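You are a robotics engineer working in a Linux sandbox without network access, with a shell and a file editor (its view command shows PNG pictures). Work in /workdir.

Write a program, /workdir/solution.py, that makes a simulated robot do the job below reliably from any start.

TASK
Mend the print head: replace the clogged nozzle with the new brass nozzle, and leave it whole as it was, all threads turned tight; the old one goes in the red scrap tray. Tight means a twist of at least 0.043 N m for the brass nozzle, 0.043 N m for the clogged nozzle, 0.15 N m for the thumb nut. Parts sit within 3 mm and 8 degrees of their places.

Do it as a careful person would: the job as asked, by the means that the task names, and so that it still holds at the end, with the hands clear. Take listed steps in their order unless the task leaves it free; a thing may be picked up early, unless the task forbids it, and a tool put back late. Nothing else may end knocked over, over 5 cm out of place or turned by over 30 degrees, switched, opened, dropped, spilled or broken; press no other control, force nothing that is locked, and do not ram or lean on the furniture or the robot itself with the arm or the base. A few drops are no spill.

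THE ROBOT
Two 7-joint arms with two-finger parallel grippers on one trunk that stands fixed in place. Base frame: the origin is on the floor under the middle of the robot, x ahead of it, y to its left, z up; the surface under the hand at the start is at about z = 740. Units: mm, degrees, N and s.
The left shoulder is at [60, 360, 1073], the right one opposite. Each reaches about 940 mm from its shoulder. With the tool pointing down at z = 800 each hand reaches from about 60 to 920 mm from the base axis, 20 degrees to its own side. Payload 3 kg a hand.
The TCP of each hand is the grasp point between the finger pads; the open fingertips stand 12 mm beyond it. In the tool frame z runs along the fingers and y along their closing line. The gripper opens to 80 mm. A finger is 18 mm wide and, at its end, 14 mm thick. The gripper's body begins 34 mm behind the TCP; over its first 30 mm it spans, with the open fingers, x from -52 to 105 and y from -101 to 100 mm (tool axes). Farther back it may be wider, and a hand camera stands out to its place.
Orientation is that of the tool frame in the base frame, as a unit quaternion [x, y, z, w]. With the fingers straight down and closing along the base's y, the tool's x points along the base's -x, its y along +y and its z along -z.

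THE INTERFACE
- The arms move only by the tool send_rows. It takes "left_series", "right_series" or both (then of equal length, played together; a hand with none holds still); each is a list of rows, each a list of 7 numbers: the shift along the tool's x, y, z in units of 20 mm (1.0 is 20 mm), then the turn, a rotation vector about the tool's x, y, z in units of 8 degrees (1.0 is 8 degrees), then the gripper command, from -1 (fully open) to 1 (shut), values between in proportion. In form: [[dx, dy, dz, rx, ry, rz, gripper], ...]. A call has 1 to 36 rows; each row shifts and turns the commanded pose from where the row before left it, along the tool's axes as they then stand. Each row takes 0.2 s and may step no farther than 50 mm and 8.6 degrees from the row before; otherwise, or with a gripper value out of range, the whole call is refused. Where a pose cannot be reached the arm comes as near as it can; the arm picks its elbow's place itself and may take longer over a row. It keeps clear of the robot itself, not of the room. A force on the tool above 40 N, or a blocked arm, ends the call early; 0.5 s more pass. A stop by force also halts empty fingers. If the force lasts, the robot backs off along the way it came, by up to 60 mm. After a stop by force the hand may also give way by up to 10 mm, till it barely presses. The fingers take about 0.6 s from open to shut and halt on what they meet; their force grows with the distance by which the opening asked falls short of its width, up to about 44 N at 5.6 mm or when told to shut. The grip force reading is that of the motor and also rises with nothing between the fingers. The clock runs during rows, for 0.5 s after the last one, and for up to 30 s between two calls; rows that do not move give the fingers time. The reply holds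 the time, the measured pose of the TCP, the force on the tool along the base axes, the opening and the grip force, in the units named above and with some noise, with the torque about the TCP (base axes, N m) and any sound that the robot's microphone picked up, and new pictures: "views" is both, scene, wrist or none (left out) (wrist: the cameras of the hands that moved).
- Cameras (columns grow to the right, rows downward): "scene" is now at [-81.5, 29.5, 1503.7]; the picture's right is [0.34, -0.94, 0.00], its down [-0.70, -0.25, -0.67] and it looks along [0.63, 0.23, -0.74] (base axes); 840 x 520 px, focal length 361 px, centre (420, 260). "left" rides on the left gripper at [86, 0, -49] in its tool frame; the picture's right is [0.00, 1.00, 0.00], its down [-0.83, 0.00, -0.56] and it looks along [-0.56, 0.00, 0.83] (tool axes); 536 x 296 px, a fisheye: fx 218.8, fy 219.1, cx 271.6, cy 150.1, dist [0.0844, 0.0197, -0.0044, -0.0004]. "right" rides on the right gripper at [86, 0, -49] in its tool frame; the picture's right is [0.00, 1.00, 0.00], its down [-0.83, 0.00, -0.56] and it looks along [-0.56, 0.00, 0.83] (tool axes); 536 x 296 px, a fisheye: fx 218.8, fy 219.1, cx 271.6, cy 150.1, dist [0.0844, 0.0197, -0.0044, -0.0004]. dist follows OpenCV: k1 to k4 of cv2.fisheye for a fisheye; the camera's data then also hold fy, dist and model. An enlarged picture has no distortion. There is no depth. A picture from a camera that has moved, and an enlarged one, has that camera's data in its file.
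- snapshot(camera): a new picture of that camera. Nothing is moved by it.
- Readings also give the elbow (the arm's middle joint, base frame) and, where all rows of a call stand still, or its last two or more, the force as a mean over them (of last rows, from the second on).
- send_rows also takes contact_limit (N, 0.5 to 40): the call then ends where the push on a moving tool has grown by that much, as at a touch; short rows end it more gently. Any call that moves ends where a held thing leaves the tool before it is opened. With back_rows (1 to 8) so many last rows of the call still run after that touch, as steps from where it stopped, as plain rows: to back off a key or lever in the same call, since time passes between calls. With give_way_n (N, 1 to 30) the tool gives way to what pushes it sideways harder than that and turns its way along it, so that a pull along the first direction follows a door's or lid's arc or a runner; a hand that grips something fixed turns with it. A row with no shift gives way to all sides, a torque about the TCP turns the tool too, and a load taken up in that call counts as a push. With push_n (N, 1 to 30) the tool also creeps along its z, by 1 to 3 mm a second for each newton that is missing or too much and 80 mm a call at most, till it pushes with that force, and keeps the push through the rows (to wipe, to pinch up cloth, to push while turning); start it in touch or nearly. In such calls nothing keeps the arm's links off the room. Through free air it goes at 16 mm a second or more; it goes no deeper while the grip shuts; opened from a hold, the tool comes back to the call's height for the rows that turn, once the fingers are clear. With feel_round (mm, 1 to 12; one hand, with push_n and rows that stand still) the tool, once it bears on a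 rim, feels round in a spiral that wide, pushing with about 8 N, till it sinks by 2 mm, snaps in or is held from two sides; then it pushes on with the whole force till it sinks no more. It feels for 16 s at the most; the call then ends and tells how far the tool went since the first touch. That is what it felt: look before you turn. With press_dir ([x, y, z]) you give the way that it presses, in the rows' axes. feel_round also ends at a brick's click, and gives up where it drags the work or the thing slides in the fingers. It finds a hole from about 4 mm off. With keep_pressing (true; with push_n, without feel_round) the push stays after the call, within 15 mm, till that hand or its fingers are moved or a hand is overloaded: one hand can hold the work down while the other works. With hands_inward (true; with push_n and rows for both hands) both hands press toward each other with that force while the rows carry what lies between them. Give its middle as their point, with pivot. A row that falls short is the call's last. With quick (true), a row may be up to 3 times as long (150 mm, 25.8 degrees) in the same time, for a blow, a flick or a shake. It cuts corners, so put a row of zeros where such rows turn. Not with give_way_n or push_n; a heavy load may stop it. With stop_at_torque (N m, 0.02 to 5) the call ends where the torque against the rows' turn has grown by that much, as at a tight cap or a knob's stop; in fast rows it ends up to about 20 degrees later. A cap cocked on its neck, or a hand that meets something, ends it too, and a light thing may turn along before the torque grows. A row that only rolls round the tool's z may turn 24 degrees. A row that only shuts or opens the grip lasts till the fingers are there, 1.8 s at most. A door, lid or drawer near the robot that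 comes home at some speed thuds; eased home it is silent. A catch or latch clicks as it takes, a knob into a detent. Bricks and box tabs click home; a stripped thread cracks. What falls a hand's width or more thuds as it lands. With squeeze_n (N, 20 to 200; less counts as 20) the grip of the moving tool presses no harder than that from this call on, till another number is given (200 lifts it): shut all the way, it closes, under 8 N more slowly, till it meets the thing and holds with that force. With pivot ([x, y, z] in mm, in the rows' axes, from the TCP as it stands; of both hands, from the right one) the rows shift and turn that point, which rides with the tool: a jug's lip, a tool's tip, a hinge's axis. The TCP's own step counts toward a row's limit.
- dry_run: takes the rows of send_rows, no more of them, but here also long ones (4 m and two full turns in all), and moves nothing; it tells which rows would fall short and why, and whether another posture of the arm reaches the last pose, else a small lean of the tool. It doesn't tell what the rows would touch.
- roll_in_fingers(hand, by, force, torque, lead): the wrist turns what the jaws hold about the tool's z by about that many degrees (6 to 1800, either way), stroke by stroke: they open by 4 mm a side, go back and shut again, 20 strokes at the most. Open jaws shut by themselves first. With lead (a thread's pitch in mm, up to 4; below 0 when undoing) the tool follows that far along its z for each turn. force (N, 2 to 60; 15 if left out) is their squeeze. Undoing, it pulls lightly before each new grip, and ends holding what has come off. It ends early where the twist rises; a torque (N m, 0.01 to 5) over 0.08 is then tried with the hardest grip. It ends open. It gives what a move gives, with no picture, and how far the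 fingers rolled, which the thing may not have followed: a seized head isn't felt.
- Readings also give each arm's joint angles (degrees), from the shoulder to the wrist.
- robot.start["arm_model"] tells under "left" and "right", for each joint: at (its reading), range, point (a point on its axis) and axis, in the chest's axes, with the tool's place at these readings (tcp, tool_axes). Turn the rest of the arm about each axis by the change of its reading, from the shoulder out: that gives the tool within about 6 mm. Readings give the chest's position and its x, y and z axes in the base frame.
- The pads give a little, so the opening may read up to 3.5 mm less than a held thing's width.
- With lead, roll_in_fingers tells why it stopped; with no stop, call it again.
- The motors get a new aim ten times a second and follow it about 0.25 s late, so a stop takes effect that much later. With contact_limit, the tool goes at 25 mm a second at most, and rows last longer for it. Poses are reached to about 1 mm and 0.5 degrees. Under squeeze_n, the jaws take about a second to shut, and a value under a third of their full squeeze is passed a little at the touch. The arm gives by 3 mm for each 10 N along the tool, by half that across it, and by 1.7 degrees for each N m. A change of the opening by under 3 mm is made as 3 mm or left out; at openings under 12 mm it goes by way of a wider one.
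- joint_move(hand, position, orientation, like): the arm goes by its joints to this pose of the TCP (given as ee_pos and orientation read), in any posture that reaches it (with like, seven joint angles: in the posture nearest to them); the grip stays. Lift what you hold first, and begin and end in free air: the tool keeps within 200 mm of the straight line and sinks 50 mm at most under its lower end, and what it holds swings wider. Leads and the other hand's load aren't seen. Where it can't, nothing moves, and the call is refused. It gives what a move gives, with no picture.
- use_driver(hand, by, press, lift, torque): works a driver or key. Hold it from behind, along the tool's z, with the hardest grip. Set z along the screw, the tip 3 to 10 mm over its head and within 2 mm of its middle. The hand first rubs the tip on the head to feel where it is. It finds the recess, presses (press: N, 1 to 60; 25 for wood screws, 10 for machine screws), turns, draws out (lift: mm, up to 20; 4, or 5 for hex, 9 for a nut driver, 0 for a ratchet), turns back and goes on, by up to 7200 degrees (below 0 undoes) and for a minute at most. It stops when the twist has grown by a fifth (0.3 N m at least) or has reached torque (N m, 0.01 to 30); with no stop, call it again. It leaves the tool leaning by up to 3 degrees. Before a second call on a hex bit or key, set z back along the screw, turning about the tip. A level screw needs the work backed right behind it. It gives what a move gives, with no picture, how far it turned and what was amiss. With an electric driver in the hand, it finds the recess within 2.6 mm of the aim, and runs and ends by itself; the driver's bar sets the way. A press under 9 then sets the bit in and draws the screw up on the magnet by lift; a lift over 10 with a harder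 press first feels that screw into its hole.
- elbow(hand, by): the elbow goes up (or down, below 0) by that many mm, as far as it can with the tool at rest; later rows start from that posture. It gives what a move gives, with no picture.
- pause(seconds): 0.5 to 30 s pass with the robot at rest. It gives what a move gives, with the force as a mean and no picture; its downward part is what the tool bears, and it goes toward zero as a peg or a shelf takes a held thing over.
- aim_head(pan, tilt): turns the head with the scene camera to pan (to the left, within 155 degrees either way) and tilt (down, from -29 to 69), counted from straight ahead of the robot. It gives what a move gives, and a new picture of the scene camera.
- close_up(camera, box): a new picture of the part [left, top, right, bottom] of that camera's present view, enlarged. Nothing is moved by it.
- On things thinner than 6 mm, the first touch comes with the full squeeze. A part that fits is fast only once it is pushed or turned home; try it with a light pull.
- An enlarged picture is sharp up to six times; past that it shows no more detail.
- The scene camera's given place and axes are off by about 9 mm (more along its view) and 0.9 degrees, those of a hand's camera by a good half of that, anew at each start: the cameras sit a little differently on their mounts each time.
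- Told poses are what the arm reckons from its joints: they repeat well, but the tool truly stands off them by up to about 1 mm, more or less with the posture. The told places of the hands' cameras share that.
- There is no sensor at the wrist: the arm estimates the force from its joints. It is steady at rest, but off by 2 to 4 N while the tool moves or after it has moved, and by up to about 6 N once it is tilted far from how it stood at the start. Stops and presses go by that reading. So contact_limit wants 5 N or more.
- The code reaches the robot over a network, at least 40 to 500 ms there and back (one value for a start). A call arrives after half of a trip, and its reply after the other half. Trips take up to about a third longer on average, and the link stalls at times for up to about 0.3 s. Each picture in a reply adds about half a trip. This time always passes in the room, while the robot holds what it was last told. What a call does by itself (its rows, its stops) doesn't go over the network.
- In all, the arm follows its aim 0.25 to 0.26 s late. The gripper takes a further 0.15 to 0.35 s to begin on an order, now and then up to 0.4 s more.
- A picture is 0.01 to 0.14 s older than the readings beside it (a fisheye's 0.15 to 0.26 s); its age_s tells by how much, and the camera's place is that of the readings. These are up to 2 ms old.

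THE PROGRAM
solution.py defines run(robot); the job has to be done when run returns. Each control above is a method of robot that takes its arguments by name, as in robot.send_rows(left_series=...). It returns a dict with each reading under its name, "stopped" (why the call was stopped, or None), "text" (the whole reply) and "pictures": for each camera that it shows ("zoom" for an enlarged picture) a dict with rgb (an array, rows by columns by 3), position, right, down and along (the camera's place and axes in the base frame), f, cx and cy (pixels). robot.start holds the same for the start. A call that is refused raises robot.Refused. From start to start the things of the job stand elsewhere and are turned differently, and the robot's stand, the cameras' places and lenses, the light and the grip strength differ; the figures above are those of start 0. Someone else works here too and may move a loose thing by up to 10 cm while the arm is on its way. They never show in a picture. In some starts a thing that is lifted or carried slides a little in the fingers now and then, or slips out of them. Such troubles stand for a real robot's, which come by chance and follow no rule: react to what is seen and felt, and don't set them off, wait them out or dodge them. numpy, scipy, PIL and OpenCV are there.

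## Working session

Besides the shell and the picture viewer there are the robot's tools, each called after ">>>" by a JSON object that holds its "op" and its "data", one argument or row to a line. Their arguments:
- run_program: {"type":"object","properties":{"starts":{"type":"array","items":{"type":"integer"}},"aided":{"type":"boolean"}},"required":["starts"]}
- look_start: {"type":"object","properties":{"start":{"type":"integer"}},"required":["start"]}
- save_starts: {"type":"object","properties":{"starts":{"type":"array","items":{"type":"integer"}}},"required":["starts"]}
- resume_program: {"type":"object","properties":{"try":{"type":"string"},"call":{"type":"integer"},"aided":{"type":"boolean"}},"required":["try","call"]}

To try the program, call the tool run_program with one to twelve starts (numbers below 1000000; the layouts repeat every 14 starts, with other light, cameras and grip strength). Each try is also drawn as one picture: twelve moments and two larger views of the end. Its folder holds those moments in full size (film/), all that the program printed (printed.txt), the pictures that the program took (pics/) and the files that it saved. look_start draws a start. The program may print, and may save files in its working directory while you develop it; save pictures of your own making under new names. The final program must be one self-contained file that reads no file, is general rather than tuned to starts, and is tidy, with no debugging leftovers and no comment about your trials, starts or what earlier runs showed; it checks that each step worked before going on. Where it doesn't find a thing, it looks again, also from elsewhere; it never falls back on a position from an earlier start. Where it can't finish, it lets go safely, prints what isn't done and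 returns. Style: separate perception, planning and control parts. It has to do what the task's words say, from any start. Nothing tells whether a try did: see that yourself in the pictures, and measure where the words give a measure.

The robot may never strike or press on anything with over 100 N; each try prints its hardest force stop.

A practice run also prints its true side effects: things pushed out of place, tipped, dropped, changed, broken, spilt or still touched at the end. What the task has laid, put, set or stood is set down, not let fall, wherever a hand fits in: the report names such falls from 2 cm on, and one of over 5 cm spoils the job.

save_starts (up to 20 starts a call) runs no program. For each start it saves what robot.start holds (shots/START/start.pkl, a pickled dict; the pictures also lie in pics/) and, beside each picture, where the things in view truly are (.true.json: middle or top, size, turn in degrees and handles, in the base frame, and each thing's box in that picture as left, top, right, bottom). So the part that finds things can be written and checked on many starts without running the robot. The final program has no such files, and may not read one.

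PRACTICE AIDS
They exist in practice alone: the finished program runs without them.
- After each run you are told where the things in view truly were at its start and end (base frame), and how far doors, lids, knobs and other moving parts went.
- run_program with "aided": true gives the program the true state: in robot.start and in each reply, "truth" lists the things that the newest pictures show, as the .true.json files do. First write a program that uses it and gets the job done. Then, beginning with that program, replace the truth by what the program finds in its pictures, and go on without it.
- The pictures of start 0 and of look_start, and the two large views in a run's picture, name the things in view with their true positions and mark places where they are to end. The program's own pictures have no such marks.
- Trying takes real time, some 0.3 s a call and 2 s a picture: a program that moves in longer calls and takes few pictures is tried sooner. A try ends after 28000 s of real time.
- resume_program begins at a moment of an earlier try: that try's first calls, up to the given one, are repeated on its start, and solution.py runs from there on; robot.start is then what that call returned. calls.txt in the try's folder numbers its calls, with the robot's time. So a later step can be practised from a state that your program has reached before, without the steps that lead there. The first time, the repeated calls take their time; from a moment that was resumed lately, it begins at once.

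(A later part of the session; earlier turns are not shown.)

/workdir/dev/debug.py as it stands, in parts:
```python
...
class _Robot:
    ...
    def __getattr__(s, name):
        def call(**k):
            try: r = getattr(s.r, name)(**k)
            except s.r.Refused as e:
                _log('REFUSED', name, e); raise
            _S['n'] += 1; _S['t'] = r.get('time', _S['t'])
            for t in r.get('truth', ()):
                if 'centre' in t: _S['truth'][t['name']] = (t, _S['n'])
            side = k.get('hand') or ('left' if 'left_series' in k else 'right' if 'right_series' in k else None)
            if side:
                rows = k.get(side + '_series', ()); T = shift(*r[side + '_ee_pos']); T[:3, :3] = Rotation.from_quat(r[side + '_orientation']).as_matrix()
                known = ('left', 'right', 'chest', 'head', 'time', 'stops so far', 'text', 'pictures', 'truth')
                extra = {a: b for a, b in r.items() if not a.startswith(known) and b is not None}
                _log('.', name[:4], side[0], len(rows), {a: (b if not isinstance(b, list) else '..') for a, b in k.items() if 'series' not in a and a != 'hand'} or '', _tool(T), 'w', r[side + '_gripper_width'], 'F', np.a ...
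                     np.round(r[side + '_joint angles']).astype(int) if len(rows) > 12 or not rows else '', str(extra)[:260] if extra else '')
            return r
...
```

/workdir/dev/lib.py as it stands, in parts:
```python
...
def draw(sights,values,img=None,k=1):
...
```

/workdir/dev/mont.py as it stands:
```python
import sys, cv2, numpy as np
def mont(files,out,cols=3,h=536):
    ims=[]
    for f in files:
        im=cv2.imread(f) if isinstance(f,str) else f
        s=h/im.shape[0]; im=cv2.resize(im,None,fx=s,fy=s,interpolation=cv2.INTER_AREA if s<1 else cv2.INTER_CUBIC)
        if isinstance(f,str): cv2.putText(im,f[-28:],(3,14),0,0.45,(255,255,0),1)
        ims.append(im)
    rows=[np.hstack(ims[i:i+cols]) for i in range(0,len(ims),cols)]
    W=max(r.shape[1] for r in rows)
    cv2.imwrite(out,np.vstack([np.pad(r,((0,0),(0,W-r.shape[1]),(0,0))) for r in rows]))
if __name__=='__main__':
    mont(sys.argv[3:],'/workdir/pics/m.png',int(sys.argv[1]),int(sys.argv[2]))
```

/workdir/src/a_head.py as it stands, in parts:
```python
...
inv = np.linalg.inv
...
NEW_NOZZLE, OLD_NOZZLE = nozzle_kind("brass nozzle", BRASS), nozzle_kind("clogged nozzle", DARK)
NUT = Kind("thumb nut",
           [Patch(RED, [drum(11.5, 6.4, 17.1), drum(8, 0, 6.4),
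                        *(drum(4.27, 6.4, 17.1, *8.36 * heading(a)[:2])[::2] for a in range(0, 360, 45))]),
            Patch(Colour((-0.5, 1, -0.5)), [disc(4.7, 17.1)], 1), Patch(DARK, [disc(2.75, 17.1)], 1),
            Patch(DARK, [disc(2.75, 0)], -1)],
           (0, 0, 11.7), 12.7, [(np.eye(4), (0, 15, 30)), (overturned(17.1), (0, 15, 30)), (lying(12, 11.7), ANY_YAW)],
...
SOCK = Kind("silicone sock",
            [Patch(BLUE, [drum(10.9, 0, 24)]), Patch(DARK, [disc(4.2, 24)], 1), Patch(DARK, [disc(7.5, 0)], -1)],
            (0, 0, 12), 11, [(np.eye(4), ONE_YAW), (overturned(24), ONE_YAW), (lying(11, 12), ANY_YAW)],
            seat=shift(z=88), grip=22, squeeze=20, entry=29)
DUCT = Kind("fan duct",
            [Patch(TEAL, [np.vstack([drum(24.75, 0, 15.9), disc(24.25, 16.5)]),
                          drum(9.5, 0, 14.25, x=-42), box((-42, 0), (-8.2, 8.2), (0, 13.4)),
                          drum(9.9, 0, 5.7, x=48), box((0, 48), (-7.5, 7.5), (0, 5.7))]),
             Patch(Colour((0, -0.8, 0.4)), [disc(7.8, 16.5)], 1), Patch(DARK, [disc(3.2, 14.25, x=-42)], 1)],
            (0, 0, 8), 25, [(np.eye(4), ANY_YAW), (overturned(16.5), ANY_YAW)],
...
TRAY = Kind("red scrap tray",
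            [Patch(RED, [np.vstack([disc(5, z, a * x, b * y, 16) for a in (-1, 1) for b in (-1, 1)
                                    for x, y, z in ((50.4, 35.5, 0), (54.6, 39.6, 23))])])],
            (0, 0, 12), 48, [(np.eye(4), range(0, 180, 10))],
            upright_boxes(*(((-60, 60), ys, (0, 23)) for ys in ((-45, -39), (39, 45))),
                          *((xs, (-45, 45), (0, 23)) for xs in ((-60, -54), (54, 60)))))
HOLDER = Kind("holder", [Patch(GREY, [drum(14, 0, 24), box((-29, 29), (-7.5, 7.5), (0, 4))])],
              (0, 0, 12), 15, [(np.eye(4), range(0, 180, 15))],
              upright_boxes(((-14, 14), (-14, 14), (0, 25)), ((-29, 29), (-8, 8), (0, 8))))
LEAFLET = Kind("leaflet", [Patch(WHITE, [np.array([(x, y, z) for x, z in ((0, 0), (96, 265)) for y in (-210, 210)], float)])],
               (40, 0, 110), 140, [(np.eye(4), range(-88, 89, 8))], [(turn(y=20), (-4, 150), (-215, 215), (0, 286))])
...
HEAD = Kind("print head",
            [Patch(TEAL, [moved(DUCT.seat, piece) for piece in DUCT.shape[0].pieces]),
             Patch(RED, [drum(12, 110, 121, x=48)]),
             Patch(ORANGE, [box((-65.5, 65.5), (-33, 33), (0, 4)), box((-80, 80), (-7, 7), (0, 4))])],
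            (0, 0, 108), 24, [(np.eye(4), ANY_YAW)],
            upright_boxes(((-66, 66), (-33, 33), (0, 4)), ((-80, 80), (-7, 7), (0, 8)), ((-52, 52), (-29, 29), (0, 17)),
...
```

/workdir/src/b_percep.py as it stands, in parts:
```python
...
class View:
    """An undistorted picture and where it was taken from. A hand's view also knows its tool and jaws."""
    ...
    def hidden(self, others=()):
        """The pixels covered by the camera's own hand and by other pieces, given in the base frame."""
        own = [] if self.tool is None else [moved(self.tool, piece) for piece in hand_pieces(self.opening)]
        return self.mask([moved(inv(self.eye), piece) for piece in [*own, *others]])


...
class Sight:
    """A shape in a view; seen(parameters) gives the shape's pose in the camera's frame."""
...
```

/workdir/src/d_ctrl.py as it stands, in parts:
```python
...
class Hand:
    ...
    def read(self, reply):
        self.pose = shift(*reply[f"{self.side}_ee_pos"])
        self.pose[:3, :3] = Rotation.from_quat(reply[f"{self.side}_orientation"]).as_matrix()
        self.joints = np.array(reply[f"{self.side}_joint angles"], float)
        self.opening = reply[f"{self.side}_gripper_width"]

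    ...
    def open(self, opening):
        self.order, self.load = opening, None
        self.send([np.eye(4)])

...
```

>>> {"op": "run_program", "data": {
  "starts": [8],
  "aided": true
}}

```text
start 8: the program ran to its end; ended at 2094 s after 1217 calls; force stops 0; side effects: none; picture: runs/014_start8/film.png
truly, at the start (base frame, mm): fan duct middle [680.0, 53.0, 846.0], turned -90.0 degrees; brass nozzle middle [597.0, -73.0, 746.0], turned 51.0 degrees; silicone sock middle [680.0, 50.0, 840.0], turned -90.0 degrees; thumb nut middle [680.0, 98.0, 852.0], turned -90.0 degrees; red scrap tray top [717.0, 167.0, 744.0], turned 159.0 degrees; red scrap tray middle [717.0, 167.0, 751.0], turned 159.0 degrees
truly, at the end (base frame, mm): fan duct middle [680.0, 53.0, 846.0], turned -90.0 degrees; brass nozzle middle [680.0, 50.0, 839.0], turned -168.0 degrees; thumb nut middle [680.0, 98.0, 852.0], turned 10.0 degrees; clogged nozzle middle [735.0, 165.0, 751.0], turned -91.0 degrees; red scrap tray top [717.0, 167.0, 744.0], turned 159.0 degrees
[74] Setback: it found no way there; nothing moved
[162] Setback: it found no way there; nothing moved
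[466] Setback: the thing keeps changing its place
[619] Setback: the thing keeps changing its place
[774] Setback: the thing keeps changing its place
[916] Setback: the thing keeps changing its place
[1071] Setback: the thing keeps changing its place
[1211] Setback: the thing keeps changing its place
[1215] Not done: check the clogged nozzle in the tray
calls 1215 time 2093.8 cpu 100
```

```bash
cd /workdir; grep -v ' \. send' runs/014_start8/trace.txt | cut -c1-210 | sed -n 1,175p
```

```text
   0    0.0 > find_head 
   0    0.0  > park left
   0    0.0   = choose left -> <c0.5 [ 330.2  360.1 1100.1] s-180 l0 w80 q[0,-55,0,159,0,76,0]> 
   2    4.0  > park right
   2    4.0   = choose right -> <c0.5 [ 330.  -359.9 1100.1] s-180 l0 w80 q[0,-55,0,159,0,76,0]> 
   6   10.0  = search pic7 head 740.00 -> ((0.78 [694.7  50.5 740. ]z[  0   0 100]y91) (0.00 [694.8  50.4 740. ]z[  0   0 100]y-89) (0.00 [847.6  12.5 740. ]z[  0   0 100]y82) (0.00 [846.4  -6.3 740. ]z[  0   0
   6   10.0  > set_head [694.7  50.5 740. ]z[  0   0 100]y91
   6   10.0  = effort <<run_path>.Chain object at 0x7fe59dfa6510> [  1.8 -54.8  -1.5 159.2  -1.3  75.5   1.1] -> 2.05 
   6   10.0  = effort <<run_path>.Chain object at 0x7fe59e060a50> [  5.6 -54.8  -4.7 159.1  -3.8  75.6   3.8] -> 2.39 
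   6   10.0 > measure_head 
   6   10.0  > calibrate left
   6   10.0   = choose left -> <c0.4 [ 634.7   49.7 1025. ] s-179 l0 w80 q[26,20,3,98,-1,62,30]> 
  13   20.5   = calibrate_on_pads pic14 -> ([ 2.  -1.7 -4.   0.  -0.   0. ] 0.93) 
  13   20.5  = choose left -> <c0.1 [ 634.7   49.7 1025. ] s-179 l0 w80 q[25,20,4,98,-1,62,30]> 
  20   26.4  = search pic21 head 739.97 -> ((0.59 [680.   48.7 740.1]z[  0   0 100]y90) (0.01 [848.4  11.1 740. ]z[  0   0 100]y-39) (0.00 [680.   48.7 740. ]z[  0   0 100]y-90) (0.00 [836.   23.2 740. ]z[  0  
  20   26.4  > set_head [680.   48.7 740.1]z[  0   0 100]y90
  20   26.4  > look_over left
  20   26.4   = choose left -> <c0.1 [ 620.    48.7 1025.1] s-180 l-0 w80 q[26,18,4,101,-1,61,30]> 
  23   29.2   = search pic24 leaflet 740.09 is_about () -> ((0.86 [891.5 130.9 740.1]z[  0   0 100]y-9) (0.52 [878.3  48.5 740.1]z[  0   0 100]y-9)) 
  23   29.2      truth [979.0, 118.0, 873.0] yaw -99.0 tilt 0 mine [938.9 123.4 872.6] tilt 0.0
  23   29.2   = search pic24 holder 740.09 is_about .. -> ((0.75 [ 682.4 -120.3  740.1]z[  0   0 100]y90) (0.75 [ 682.  -120.5  740.1]z[  0   0 100]y92) (0.44 [ 764.4 -222.8  740.1]z[  0   0 100]y89) (0.40 [ 76
  23   29.2  = choose left -> <c0.5 [680.   48.7 910.1] s90 l-0 w80 q[24,35,3,92,-2,53,-62]> 
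  26   35.2  = choose left -> <c0.4 [680.   48.7 910.1] s-180 l-0 w80 q[25,35,2,92,-1,53,27]> 
  29   40.3  = choose left -> None 
  29   40.3  = choose left -> <c1.0 [680.   48.7 910.1] s0 l-0 w80 q[24,35,3,92,-2,53,-152]> 
  34   51.2  = calibrate_on_head pic14 (pic27 pic30 pic35) [ 2.  -1.7 -4.   0.  -0.   0. ] [680.   48.7 740.1]z[  0   0 100]y90 -> ([ 2.3 -2.3 -3.9 -0.1 -0.1 -0.2] [679.7  48.9 741.2]z[  0   0 100]y90 -0.02 0.9
  34   51.2  > set_head [679.7  48.9 741.2]z[  0   0 100]y90
  34   51.2 > find_things 
  34   51.2  > look_over left
  34   51.2   = choose left -> <c0.8 [ 619.7   48.8 1026.2] s-180 l-0 w80 q[26,18,3,101,-1,61,30]> 
  41   63.6   = search pic42 leaflet 741.22 is_about () -> ((0.53 [876.6  44.5 741.2]z[  0   0 100]y-9) (0.53 [877.4  49.7 741.2]z[  0   0 100]y-9)) 
  41   63.6      truth [979.0, 118.0, 873.0] yaw -99.0 tilt 0 mine [924.   37.1 873.7] tilt 0.0
  41   63.6   = search pic42 holder 741.22 is_about .. -> ((0.75 [ 681.9 -122.5  741.2]z[  0   0 100]y92) (0.72 [ 682.1 -122.7  741.2]z[  0   0 100]y91) (0.50 [ 763.8 -219.8  741.2]z[  0   0 100]y91) (0.48 [ 76
  41   63.6  > find tray
  41   63.6   = choose left -> <c0.1 [ 619.7   48.8 1026.2] s-180 l-0 w80 q[26,18,4,101,-1,61,30]> 
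  45   68.0   > scan left tray [679.7  48.9 796.2] 1.50
  47   68.0    = search pic48 tray 741.22 <lambda> .. 2 -> ((0.75 [718.1 166.9 741.1]z[  0   0 100]y159) (0.57 [699.  157.9 741.2]z[  0   0 100]y69)) 
  47   68.0       truth [717.0, 167.0, 751.0] yaw 159.0 tilt 0 mine [718.2 166.8 752.6] tilt 0.1
  47   68.0   = scan  -> True 
  47   68.0  > find brass
  47   68.0   = choose left -> <c0.1 [ 619.7   48.8 1026.2] s-180 l-0 w80 q[26,18,4,101,-1,61,30]> 
  49   70.8   > scan left brass [679.7  48.9 796.2] 1.50
  51   70.8    = search pic52 brass 741.22 <lambda> .. 2 -> ((0.73 [609.3 -60.  747.7]z[-64 -77   0]y-174) (0.45 [609.8 -60.  747.7]z[-70 -72   0]y42)) 
  51   70.8       truth [597.0, -73.0, 746.0] yaw 51.0 tilt 90 mine [597.4 -74.2 747.7] tilt 90.0
  51   70.8   = scan  -> True 
  51   70.8 > take_off nut
  51   70.8  > pull_off left nut
  51   70.8   > reach_seat left nut
  51   70.8    = choose left (nut duct sock clogged) -> <c0.1 [679.6  96.9 868.5] s-180 l0 w37 q[22,33,1,98,-1,49,24]> 
  63   84.2    = lower left [679.6  96.9 868.5]z[   0    0 -100]y-180 -> 0.18 
  68  162.6   . roll l 0 {'by': -1800, 'lead': -0.8, 'force': 20} [680.2  96.7 870.6] s-79 l-0 w 38.6 F [-2.  -1.3 -0.3] [ 36  37 -15  97  12  48 117] {'fingers rolled': -1000.0, 'strokes': 7}
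  69  237.7   . roll l 0 {'by': -1800, 'lead': -0.8, 'force': 20} [680.1  96.7 872.2] s-79 l-0 w 38.6 F [-1.9 -1.5 -0.2] [ 36  37 -14  97  12  49 116] {'fingers rolled': -900.0, 'strokes': 6}
  70  269.0   . roll l 0 {'by': -1800, 'lead': -0.8, 'force': 20} [680.   97.3 878.1] s-79 l-0 w 24.3 F [ 0.1  0.4 -2.5] [ 36  36 -14  97  12  50 116] {'stopped': 'it has come off its thread and is still held',
  73  272.5   = in_hand pic74 nut [-0.4 -0.  22.3]z[  -1    0 -100]y90 -> ([-4.4  0.  24.5]z[   8    0 -100]y90 0.63) 
  73  272.5      truth [680.0, 98.0, 886.0] yaw 1.0 tilt 2 mine [679.3 100.3 884.8] tilt 4.5
  73  272.5  > set_down left table_spots
  73  272.5   = choose left () -> <c1.5 [577.2  48.6 766. ] s-180 l4 w37 q[28,35,3,112,0,37,30]> 
  73  272.5   > swing_over left <c1.5 [577.2  48.6 766. ] s-180 l4 w37 q[28,35,3,112,0,37,30]>
  74  276.7    REFUSED joint_move it found no way there; nothing moved
  74  276.7   ! swing_over Refused('it found no way there; nothing moved')
  74  276.7  ! set_down Refused('it found no way there; nothing moved')
  74  276.7 ! take_off Refused('it found no way there; nothing moved')
  74  276.7 PRINT Setback: it found no way there; nothing moved
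  74  276.7 > back_off 
  74  276.7 > take_off nut
  74  276.7  > set_down left table_spots
  74  276.7   = choose left () -> <c1.6 [577.2  48.6 766. ] s-180 l4 w37 q[30,35,1,112,3,37,29]> 
  77  283.8   = in_hand pic78 nut [-4.4  0.  24.5]z[   8    0 -100]y90 -> ([-3.7  0.1 24.5]z[   7    0 -100]y91 0.67) 
  77  283.8      truth [577.0, 50.0, 783.0] yaw -99.0 tilt 3 mine [580.   49.4 781.6] tilt 0.6
  77  283.8   = choose left () -> <c1.2 [577.7  48.7 765.9] s-179 l4 w37 q[30,35,1,112,3,37,29]> 
  80  289.3   = lower left [577.7  48.7 764.4]z[  -7    0 -100]y-179 -> 0.36 
  82  292.4  = set_down  -> True 
  82  292.4 > take_off duct
  82  292.4  > pull_off left duct
  82  292.4   > reach_seat left duct
  82  292.4    = choose left (nut duct sock clogged) -> <c0.4 [679.7  48.9 854.7] s90 l-0 w62 q[25,37,3,92,-2,50,-62]> 
  91  306.4    = lower left [679.7  48.9 854.7]z[   0    0 -100]y90 -> -0.12 
  98  314.1   = in_hand pic99 duct [ 0.1 -0.  16.2]z[   0    0 -100]y-0 -> ([-0.9 -0.3 17.1]z[   0    1 -100]y-1 0.75) 
  98  314.1      truth [680.0, 53.0, 877.0] yaw -90.0 tilt 0 mine [679.3  51.1 877.3] tilt 0.6
  98  314.1  > set_down left table_spots
  98  314.1   = choose left () -> <c4.2 [678.2 329.1 758.3] s179 l-0 w62 q[6,37,-3,111,2,32,1]> 
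 105  324.0   = in_hand pic106 duct [-0.9 -0.3 17.1]z[   0    1 -100]y-1 -> ([-0.4 -0.2 16.7]z[   0    0 -100]y-1 0.86) 
 105  324.0      truth [675.0, 330.0, 782.0] yaw 0.0 tilt 1 mine [675.2 328.8 782.4] tilt 0.7
 105  324.0   = choose left () -> <c4.0 [678.7 329.1 757.9] s179 l-0 w62 q[6,37,-3,111,3,32,0]> 
 111  331.6   = lower left [678.7 329.1 756.4]z[   0    0 -100]y179 -> 0.75 
 113  334.6  = set_down  -> True 
 113  334.6 > take_off sock
 113  334.6  > pull_off left sock
 113  334.6   > reach_seat left sock
 113  334.6    = choose left (nut duct sock clogged) -> <c0.2 [679.7  48.9 851.2] s135 l-0 w34 q[25,38,2,92,-2,50,-17]> 
 122  347.9    = lower left [679.7  48.9 851.2]z[   0    0 -100]y135 -> 0.48 
 129  356.1   = in_hand pic130 sock [ 0.1 -0.  22.4]z[   0    0 -100]y45 -> ([-2.5  0.  24.8]z[   0    0 -100]y45 0.77) 
 129  356.1      truth [679.0, 49.0, 881.0] yaw -90.0 tilt 0 mine [681.4  46.6 880. ] tilt 0.1
 129  356.1  > set_down left table_spots
 129  356.1   = choose left () -> <c2.0 [577.  129.3 766. ] s165 l-0 w34 q[26,30,-1,123,1,27,9]> 
 136  364.4   = in_hand pic137 sock [-2.5  0.  24.8]z[   0    0 -100]y45 -> ([-2.3 -0.2 24.3]z[   1    2 -100]y45 0.77) 
 136  364.4      truth [577.0, 131.0, 787.0] yaw -60.0 tilt 0 mine [579.5 129.4 785.7] tilt 0.9
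 136  364.4   = choose left () -> <c1.9 [577.4 129.1 765.6] s165 l0 w34 q[26,30,-1,122,0,28,10]> 
 142  372.1   = lower left [577.4 129.1 764.1]z[   0    2 -100]y165 -> -0.19 
 144  375.1  = set_down  -> True 
 144  375.1 > take_off clogged
 144  375.1  > pull_off left clogged
 144  375.1   > reach_seat left clogged
 144  375.1    = choose left (nut duct sock clogged) -> <c0.1 [679.7  48.9 856.5] s165 l0 w25 q[25,37,2,92,-1,51,13]> 
 152  385.2    = lower left [679.7  48.9 856.5]z[   0    0 -100]y165 -> 0.18 
 157  452.6   . roll l 0 {'by': -1800, 'lead': -0.8, 'force': 20} [679.9  49.3 858.1] s-85 l0 w 19.8 F [-0.3 -1.4 -1.6] [ 45  42 -22  92  20  49 110] {'fingers rolled': -830.0, 'strokes': 6}
 158  508.6   . roll l 0 {'by': -1800, 'lead': -0.8, 'force': 20} [679.3  49.4 864.6] s-86 l0 w 11.8 F [-1.2 -0.5 -2.1] [ 41  40 -17  93  15  48 112] {'stopped': 'it has come off its thread and is still held', 
 161  512.8   = in_hand pic162 clogged [ 0.2  0.1 35.2]z[   1    0 -100]y75 -> ([13.6  0.3 32.2]z[-31  -1 -95]y76 0.26) 
 161  512.8      truth [680.0, 50.0, 879.0] yaw -11.0 tilt 0 mine [680.1  41.6 882.2] tilt 18.5
 161  512.8  > scrap 
 161  512.8   > set_down left <lambda> .
 161  512.8    = choose left () -> <c3.1 [722.3 174.1 769.2] s-120 l50 w25 q[2,61,3,67,41,81,47]> 
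 161  512.8    > swing_over left <c3.1 [722.3 174.1 769.2] s-120 l50 w25 q[2,61,3,67,41,81,47]>
 162  517.2     REFUSED joint_move it found no way there; nothing moved
 162  517.2    ! swing_over Refused('it found no way there; nothing moved')
 162  517.2   ! set_down Refused('it found no way there; nothing moved')
 162  517.2  ! scrap Refused('it found no way there; nothing moved')
 162  517.2 ! take_off Refused('it found no way there; nothing moved')
 162  517.2 PRINT Setback: it found no way there; nothing moved
 162  517.2 > back_off 
 162  517.2 > take_off clogged
 162  517.2  > scrap 
 162  517.2   > set_down left <lambda> .
 162  517.2    = choose left () -> <c3.4 [722.1 166.9 778.9] s-180 l20 w25 q[14,57,1,67,4,76,13]> 
 165  525.2    = in_hand pic166 clogged [ 0.2  0.1 35.2]z[   1    0 -100]y75 -> ([-0.3  0.  35.2]z[   3    0 -100]y75 0.00) 
 165  525.2       truth [716.0, 167.0, 794.0] yaw -104.0 tilt 20 mine [716.1 166.3 795.3] tilt 17.9
 165  525.2    > locate left tray
 166  525.2       located [716.7 166.2 740.7]z[  0   0 100]y159 truth [717.0, 167.0, 751.0] 159.0 0
 166  525.2    = choose left () -> <c3.0 [720.7 166.2 778.9] s-180 l20 w25 q[14,56,1,68,4,76,13]> 
 172  532.6    = lower left [720.7 166.2 777.4]z[-34   0 -94]y180 -> 0.81 
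 174  535.4   = set_down  -> True 
 174  535.4   > locate left clogged
 175  535.4    = search pic176 clogged 745.22 is_about .. 2 -> ((0.63 [716.4 164.7 751.8]z[100  -3   0]y-1) (0.09 [765.3 164.2 751.8]z[-100    0    0]y168)) 
 175  535.4       truth [735.0, 165.0, 751.0] yaw -91.0 tilt 90 mine [734.8 164.1 751.8] tilt 90.0
 175  535.4      located [716.4 164.7 751.8]z[100  -3   0]y-1 truth [735.0, 165.0, 751.0] -91.0 90
 175  535.4 > put_on brass
 175  535.4  > pick left brass mounting_grips
 175  535.4   = choose left (brass) -> <c0.9 [593.2 -79.4 755. ] s-130 l-10 w27 q[41,47,0,91,-15,43,102]> 
 175  535.4   = choose left (brass) -> <c0.9 [593.2 -79.4 755. ] s-130 l-10 w27 q[41,47,0,91,-15,43,102]> 
 181  546.6   > locate left brass
 182  546.6      located [607.6 -60.1 747.8]z[-63 -77   0]y-140 truth [597.0, -73.0, 746.0] 51.0 90
 182  546.6   = choose left (brass) -> <c0.7 [591.7 -79.6 755. ] s-129 l-10 w27 q[41,47,0,91,-15,43,103]> 
 188  554.0   = lower left [591.7 -79.6 755. ]z[ 11  13 -98]y-129 -> -0.50 
 190  557.0  = pick  -> True 
 190  557.0  > seat left brass
 191  557.0   = in_hand pic192 brass [-22.7  -0.1  10.7]z[ 98   0 -17]y-1 -> ([-23.4  -0.7  10.6]z[ 98   2 -17]y0 0.46) 
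 191  557.0      truth [595.0, -73.0, 779.0] yaw -39.0 tilt 90 mine [595.4 -74.3 780.7] tilt 90.0
 191  557.0   = choose left (nut duct sock clogged) -> <c1.5 [673.4  47.5 852.1] s10 l80 w21 q[35,36,1,113,-125,61,-25]> 
 196  568.3   = in_hand pic197 brass [-23.4  -0.7  10.6]z[ 98   2 -17]y0 -> ([-19.9  -0.5  14. ]z[ 93   1 -36]y-0 0.54) 
 196  568.3      truth [681.0, 50.0, 872.0] yaw -173.0 tilt 1 mine [679.8  49.3 874.2] tilt 11.2
 196  568.3   = choose left (nut duct sock clogged) -> <c1.0 [673.9  47.8 850.9] s10 l69 w21 q[33,34,1,112,-119,47,-32]> 
 201  583.1   = in_hand pic202 brass [-19.9  -0.5  14. ]z[ 93   1 -36]y-0 -> ([-19.6  -0.4  13.1]z[ 94   1 -34]y-0 0.63) 
 201  583.1      truth [680.0, 49.0, 870.0] yaw -174.0 tilt 11 mine [679.3  48.6 872.4] tilt 1.4
 201  583.1   = choose left (nut duct sock clogged) -> <c1.0 [674.1  47.8 850.1] s10 l70 w21 q[39,34,-5,111,-119,47,-29]> 
 208  590.0   = lower left [674.1  47.8 849.1]z[ 93  16 -34]y12 2 -> 14.64 
 212  602.4  = seat  -> True 
 212  602.4  > fasten left brass
 212  602.4   > reach_seat left brass
 212  602.4    = choose left (nut duct sock clogged) -> <c0.5 [679.7  48.9 856.5] s145 l-0 w25 q[24,37,4,92,-3,51,-7]> 
 221  620.0    = lower left [679.7  48.9 856.5]z[   0    0 -100]y145 -> 0.28 
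 222  689.1   . roll l 0 {'by': 1800, 'lead': 0.8, 'force': 20, 'torque': 0.07} [681.   48.8 855.4] s-56 l0 w 20.2 F [-2.7  0.3 -2. ] [  -3   47   36   91  -33   53 -191] {'fingers rolled': 920.0, 'strokes': 10
 223  735.1   . roll l 0 {'by': 1800, 'lead': 0.8, 'force': 20, 'torque': 0.07} [680.1  49.  856.3] s2 l1 w 20.8 F [-0.7 -0.9  0.5] [   2   45   30   92  -28   50 -136] {'stopped': 'the twist at the wrist rose 
 226  738.1   = on_seat pic227 brass [679.7  48.9 821.2]z[  0   0 100]y90 -> (-0.29 0.57) 
 226  738.1      truth [680.0, 50.0, 839.0] yaw -168.0 tilt 0 
 226  738.1 > put_on sock
 226  738.1  > pick left sock mounting_grips
 226  738.1   = choose left (sock) -> <c0.4 [579.4 128.5 761.5] s15 l0 w34 q[19,31,5,122,-5,27,-137]> 
 226  738.1   = choose left (sock) -> <c0.4 [579.4 128.5 761.5] s15 l0 w34 q[19,31,5,122,-5,27,-137]> 
 230  744.4   > locate left sock
 231  744.4    = search pic232 sock 741.22 is_about .. 2 -> ((0.67 [578.1 130.  741.4]z[  0   0 100]y-174) (0.50 [578.2 130.  765.5]z[   0    0 -100]y-143) (0.33 [563.9 127.9 752.1]z[99 15  0]y10) (0.29 [587.6 
 231  744.4       truth [577.0, 130.0, 752.0] yaw -60.0 tilt 0 mine [578.1 130.  753.4] tilt 0.0
 231  744.4      located [578.1 130.  741.4]z[  0   0 100]y-174 truth [577.0, 130.0, 752.0] -60.0 0
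 231  744.4   = choose left (sock) -> <c0.4 [578.1 130.  763.4] s21 l0 w34 q[17,30,6,123,-7,27,-130]> 
 237  751.9   = lower left [578.1 130.  763.4]z[   0    0 -100]y21 -> -0.22 
 239  755.3  = pick  -> True 
```

```bash
cd /workdir && cat >> dev/lib.py <<'E'
KINDS={k.name:k for k in (NEW_NOZZLE,OLD_NOZZLE,NUT,SOCK,DUCT,TRAY,HOLDER,LEAFLET,HEAD)}
def pic(run,n):
    f=glob.glob(f'/workdir/runs/{run}/pics/{n:03d}_*.png')[0]; p=json.load(open(f[:-4]+'.json')); p={k:np.array(v) if isinstance(v,list) else v for k,v in p.items()}
    p['rgb']=cv2.imread(f)[...,::-1].copy(); return p
def recs(run,f=None,kind=None):
    out=[r for r in pickle.load(open(f'/workdir/runs/{run}/rec.pkl','rb')) if (f is None or r['f']==f) and (kind is None or kind in (r['kind'] or ''))]
    for r in out: r['run']=run
    return out
def view_of(r): return View(pic(r['run'],r['n']),r['tool'],r['opening'],r['mount'])
def overlay(v,kind,pose,text='',others=()):
    im=draw([Sight(v,kind.shape,lambda _: inv(v.eye)@pose,v.hidden(others))],None)[0]
    cv2.putText(im,text,(3,22),0,0.7,(255,255,0),2); return im
def jaws(v,kind): return v.tool@np.diag([1,min(1,v.opening/(2*kind.radius)) if kind is SOCK else 1,1,1])
E
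cat > dev/v1.py <<'E'
exec(open('/workdir/dev/lib.py').read())
ims=[]
for r in recs('014_start8','in_hand'):
    if r['n'] in (74,78,99,130,137,162,166,192,197,202) or len(ims) in (10,11):
        v=view_of(r); k=KINDS[r['kind']]; ims.append(overlay(v,k,jaws(v,k)@r['res'][0],f"{r['n']} {r['res'][1]:.2f}"))
mont(ims,'pics/m.png',4,450)
E
python dev/v1.py; grep -v ' \. send' runs/014_start8/trace.txt | cut -c1-200 | sed -n 176,260p
```

```text
 239  755.3  > seat left sock
 240  755.3   = in_hand pic241 sock [-0.6  0.1 21.9]z[   0    0 -100]y-165 -> ([-3.3 -0.1 24. ]z[   1    1 -100]y-165 0.84) 
 240  755.3      truth [577.0, 130.0, 783.0] yaw -57.0 tilt 1 mine [575.2 129.  783. ] tilt 1.2
 240  755.3   = choose left (nut duct sock clogged) -> <c0.1 [681.2  51.4 853.3] s55 l1 w30 q[24,36,3,93,-3,50,-96]> 
 243  760.1   = in_hand pic244 sock [-3.3 -0.1 24. ]z[   1    1 -100]y-165 -> ([-3.4 -0.6 23.9]z[   2    1 -100]y-164 0.79) 
 243  760.1      truth [681.0, 52.0, 883.0] yaw -22.0 tilt 1 mine [679.5  49.9 882.7] tilt 0.6
 243  760.1   = choose left (nut duct sock clogged) -> <c0.1 [681.5  51.2 853.2] s56 l1 w30 q[23,36,4,93,-4,50,-95]> 
 252  769.4   = lower left [681.5  51.2 852.2]z[   2    1 -100]y56 2 -> 20.08 
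 254  775.6  = seat  -> True 
 254  775.6  > fasten left sock
 259  782.6   = on_seat pic260 sock [679.7  48.9 829.2]z[  0   0 100]y90 -> (-0.55 0.60) 
 259  782.6      truth [680.0, 50.0, 840.0] yaw -22.0 tilt 0 
 259  782.6 > put_on duct
 259  782.6  > pick left duct mounting_grips
 259  782.6   = choose left (duct) -> <c0.4 [679.8 329.1 756. ] s-180 l-0 w62 q[5,37,-3,110,3,32,1]> 
 259  782.6   = choose left (duct) -> <c0.4 [679.8 329.1 756. ] s-180 l-0 w62 q[5,37,-3,110,3,32,1]> 
 261  789.7   > locate left duct
 262  789.7      located [679.8 329.2 740.8]z[  0   0 100]y-180 truth [676.0, 330.0, 748.0] 0.0 0
 262  789.7   = choose left (duct) -> <c0.0 [679.8 329.2 756.3] s-180 l-0 w62 q[3,37,0,110,0,32,3]> 
 268  796.8   = lower left [679.8 329.2 756.3]z[   0    0 -100]y-180 -> -0.51 
 270  800.6  = pick  -> True 
 270  800.6  > seat left duct
 271  800.6   = in_hand pic272 duct [ 0.3  0.1 15. ]z[   0   -1 -100]y-0 -> ([ 0.1  0.3 15.3]z[   0   -1 -100]y-0 0.86) 
 271  800.6      truth [676.0, 330.0, 781.0] yaw 0.0 tilt 0 mine [677.1 329.5 781.1] tilt 0.2
 271  800.6   = choose left (nut duct sock clogged) -> <c0.3 [679.6  48.9 854.6] s90 l0 w58 q[24,38,3,92,-2,51,-63]> 
 276  808.2   = in_hand pic277 duct [ 0.1  0.3 15.3]z[   0   -1 -100]y-0 -> ([-0.6  0.1 15.5]z[   0    0 -100]y-0 0.74) 
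 276  808.2      truth [680.0, 54.0, 878.0] yaw -90.0 tilt 1 mine [679.8  51.9 878.4] tilt 0.5
 276  808.2   = choose left (nut duct sock clogged) -> <c0.1 [679.6  49.5 854.8] s90 l0 w58 q[23,37,4,92,-3,51,-61]> 
 286  819.1   = lower left [679.6  49.5 853.8]z[   0    0 -100]y90 2 -> 0.74 
 286  819.1  = seat  -> True 
 286  819.1  > fasten left duct
 291  826.2   = on_seat pic292 duct [679.7  48.9 839.2]z[  0   0 100]y90 -> (-0.41 0.83) 
 291  826.2      truth [680.0, 53.0, 846.0] yaw -90.0 tilt 0 
 291  826.2 > put_on nut
 291  826.2  > pick left nut mounting_grips
 291  826.2   = choose left (nut) -> <c0.5 [579.9  48.6 758.5] s180 l-0 w37 q[32,35,-1,114,1,31,30]> 
 291  826.2   = choose left (nut) -> <c0.5 [579.9  48.6 758.5] s180 l-0 w37 q[32,35,-1,114,1,31,30]> 
 297  836.4   > locate left nut
 298  836.4      located [576.9  48.8 740.3]z[  0   0 100]y82 truth [576.0, 50.0, 748.0] -98.0 0
 298  836.4   = choose left (nut) -> <c0.1 [576.9  48.7 758.7] s172 l-0 w37 q[26,35,5,114,-5,31,27]> 
 304  844.2   = lower left [576.9  48.7 758.7]z[   0    0 -100]y172 -> 0.22 
 306  847.2  = pick  -> True 
 306  847.2  > seat left nut
 307  847.2   = in_hand pic308 nut [ 0.4  0.  18.6]z[  -1    0 -100]y90 -> ([-1.9  0.1 19.5]z[   2    0 -100]y90 0.78) 
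 307  847.2      truth [576.0, 50.0, 780.0] yaw -98.0 tilt 0 mine [578.9  48.9 779.4] tilt 1.8
 307  847.2   = choose left (nut duct sock clogged) -> <c0.1 [678.2  96.9 869.7] s-180 l1 w33 q[22,34,1,97,0,50,23]> 
 310  851.6   = in_hand pic311 nut [-1.9  0.1 19.5]z[   2    0 -100]y90 -> ([-2.5  0.1 19.8]z[   3    0 -100]y90 0.74) 
 310  851.6      truth [677.0, 98.0, 877.0] yaw -90.0 tilt 2 mine [680.7  96.9 875.8] tilt 0.4
 310  851.6   = choose left (nut duct sock clogged) -> <c0.0 [677.7  96.8 870. ] s-180 l2 w33 q[22,34,1,97,0,50,23]> 
 320  861.3   = lower left [677.7  96.8 869. ]z[  -3    0 -100]y-180 2 -> 2.81 
 320  861.3  = seat  -> True 
 320  861.3  > fasten left nut
 321  925.6   . roll l 0 {'by': 1800, 'lead': 0.8, 'force': 20, 'torque': 0.22} [679.8  97.9 873.1] s-61 l-1 w 39.5 F [-1.7 -0.7  0.7] [ -13   46   44   95  -36   56 -197] {'fingers rolled': 1140.0, '
 322  990.1   . roll l 0 {'by': 1800, 'lead': 0.8, 'force': 20, 'torque': 0.22} [680.8  96.7 873.2] s71 l-1 w 38.1 F [-2.9 -1.   1.1] [  4  39  22  95 -16  52 -77] {'fingers rolled': 625.0, 'strokes':
 323 1061.7   . roll l 0 {'by': 1800, 'lead': 0.8, 'force': 20, 'torque': 0.22} [683.3  96.1 871.9] s-13 l-2 w 38.1 F [-2.9 -0.6 -0.7] [  -8   44   37   94  -30   55 -153] {'fingers rolled': 653.0, 's
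 324 1089.7   . roll l 0 {'by': 1800, 'lead': 0.8, 'force': 20, 'torque': 0.22} [681.8  94.9 870.8] s123 l1 w 37.9 F [-3.5  0.   0.1] [ 12  38  13  95 -10  50 -28] {'stopped': 'the twist at the wrist 
 327 1092.3   = on_seat pic328 nut [679.6  96.9 845.1]z[  0   0 100]y90 -> (0.04 0.75) 
 327 1092.3      truth [680.0, 98.0, 852.0] yaw 10.0 tilt 0 
 327 1092.3 > check_tray 
 327 1092.3  > find tray
 327 1092.3   = choose left -> <c0.3 [ 619.7   48.8 1026.2] s-180 l-0 w80 q[26,18,3,101,-1,61,30]> 
 329 1097.0   > scan left tray [679.7  48.9 796.2] 1.50
 331 1097.0    = search pic332 tray 741.22 <lambda> .. 2 -> ((0.44 [ 462.8 -206.9  741.2]z[  0   0 100]y0) (0.44 [ 462.8 -206.9  741.2]z[  0   0 100]y0) (0.22 [ 497.6 -206.9  741.2]z[  0   0 100]y-0) 
 331 1097.0       truth [717.0, 167.0, 751.0] yaw 159.0 tilt 0 mine [ 462.8 -206.9  752.7] tilt 0.0
 331 1097.0   = scan  -> True 
 331 1097.0  > find clogged
 331 1097.0   = choose left -> <c0.0 [ 619.7   48.8 1026.2] s-180 l-0 w80 q[26,18,4,101,-1,61,30]> 
 336 1101.9   > scan left clogged [679.7  48.9 796.2] 1.50
 338 1101.9    = search pic339 clogged 741.22 <lambda> .. 2 -> ((0.30 [731.8 113.  747.7]z[-93  36   0]y83) (0.13 [722.1 106.6 747.7]z[-70  72   0]y108)) 
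 338 1101.9       truth [735.0, 165.0, 751.0] yaw -91.0 tilt 90 mine [714.6 119.7 747.7] tilt 90.0
 339 1101.9    = search pic340 clogged 741.22 <lambda> .. 2 -> () 
 340 1101.9    = search pic341 clogged 741.22 <lambda> .. 2 -> ((0.06 [520.1 112.8 747.7]z[-17  98   0]y-76) (0.05 [507.  109.1 747.7]z[38 93  0]y71) (0.04 [519.4 131.7 747.7]z[  0 100   0]y-81) (0.04
 340 1101.9   = scan  -> False 
 340 1101.9   > scan left clogged [ 680.2 -181.1  741.2] 2.20
 342 1101.9    = search pic343 clogged 741.22 <lambda> .. 2 -> ((0.16 [519.8 -86.9 747.7]z[  0 100   0]y91) (0.07 [505.6 -39.6 747.7]z[ 43 -90   0]y115) (0.03 [520.8 -70.2 747.7]z[-96  29   0]y-17) (0
 343 1101.9    = search pic344 clogged 741.22 <lambda> .. 2 -> ((0.00 [ 542.2 -154.5  747.7]z[-100    0    0]y178) (0.00 [ 515.3 -178.4  747.7]z[  2 100   0]y-94) (0.00 [ 542.2 -154.5  747.7]z[-100   
 344 1101.9    = search pic345 clogged 741.22 <lambda> .. 2 -> ((0.09 [519.8 -87.8 747.7]z[   0 -100    0]y-89) (0.05 [ 520.3 -132.   747.7]z[-17  99   0]y101) (0.04 [ 520.  -145.6  747.7]z[  0 100   
 344 1101.9   = scan  -> False 
 344 1101.9   > scan left clogged [679.2 278.9 741.2] 2.20
 346 1101.9    = search pic347 clogged 741.22 <lambda> .. 2 -> ((0.14 [520.4 216.3 747.7]z[-93  37   0]y155) (0.13 [525.9 215.6 747.7]z[-92  39   0]y153) (0.12 [482.3 214.7 747.7]z[91 42  0]y20) (0.11
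 347 1101.9    = search pic348 clogged 741.22 <lambda> .. 2 -> ((0.00 [455.6 178.2 747.7]z[62 79  0]y57) (0.00 [449.  204.1 747.7]z[ 92 -39   0]y-39) (0.00 [480.5 167.7 747.7]z[48 88  0]y65) (0.00 [47
 348 1101.9    = search pic349 clogged 741.22 <lambda> .. 2 -> ((0.12 [519.7 247.8 747.7]z[-17 -98   0]y85) (0.12 [514.8 248.3 747.7]z[   1 -100    0]y76) (0.06 [466.7 215.  747.7]z[91 42  0]y-175) (0
 348 1101.9   = scan  -> False 
 348 1101.9   > is_back_on_seat left clogged
 349 1101.9    = on_seat pic350 clogged [679.7  48.9 821.2]z[  0   0 100]y90 -> (0.98 0.00) Traceback (most recent call last):
  File "/workdir/dev/v1.py", line 5, in <module>
    v=view_of(r); k=KINDS[r['kind']]; ims.append(overlay(v,k,jaws(v,k)@r['res'][0],f"{r['n']} {r['res'][1]:.2f}"))
  File "<string>", line 80, in view_of
  File "<string>", line 74, in pic
IndexError: list index out of range
```

View /workdir/pics/m.png

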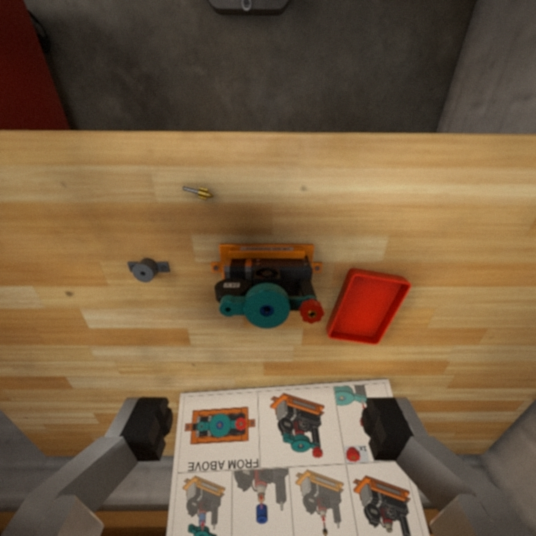

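```bash
cd /workdir && sed -i "s/_log('REFUSED', name, e); raise/_S['n'] += 1; _log('REFUSED', name, e); raise/" dev/debug.py && ls runs/014_start8/pics/*.png | sed 's/.*\///; s/_zoom.png//' | head -60 | tr '\n' ' '; sed -n 72,80p runs/014_start8/calls.txt; ls runs/014_start8/pics | wc -l
```

```text
000_left.png 000_right.png 000_scene.png 006_scene.png 007 015 023 027 031 035 041 049 055 056 060 061 088 094 1000 1001 1002 1003 1004 1005 1006 1007 1008 1013 1014 1019 1026 1027 1028 1029 1030 1031 1032 1033 1034 1035 1036 1037 1038 1041 1042 1046 1051 1052 1053 1054 1055 1056 1057 1058 1059 1060 1061 1062 1070 1075 72 272.5 s send_rows
73 272.6 s close_up
74 276.7 s send_rows
75 282.8 s send_rows
76 283.8 s send_rows
77 283.9 s close_up
78 285.5 s send_rows
79 287.7 s send_rows
80 289.3 s send_rows
1070
```

```bash
cd /workdir && python - <<'E'
s=open('dev/lib.py').read()
s=s.replace("""    f=glob.glob(f'/workdir/runs/{run}/pics/{n:03d}_*.png')[0]; p=""","""    cl=[int(l.split()[0]) for l in open(f'/workdir/runs/{run}/calls.txt') if l.split()[-1]=='close_up']
    fs=sorted(glob.glob(f'/workdir/runs/{run}/pics/*_zoom.png'),key=lambda f:int(os.path.basename(f).split('_')[0]))
    f=fs[cl.index(n-1)]; p=""")
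open('dev/lib.py','w').write(s)
E
sed -i "s/_S\['n'\] += 1; _log('REFUSED', name, e); raise/_log('REFUSED', name, e); raise/" dev/debug.py; python dev/v1.py
```

```text
(no output)
```

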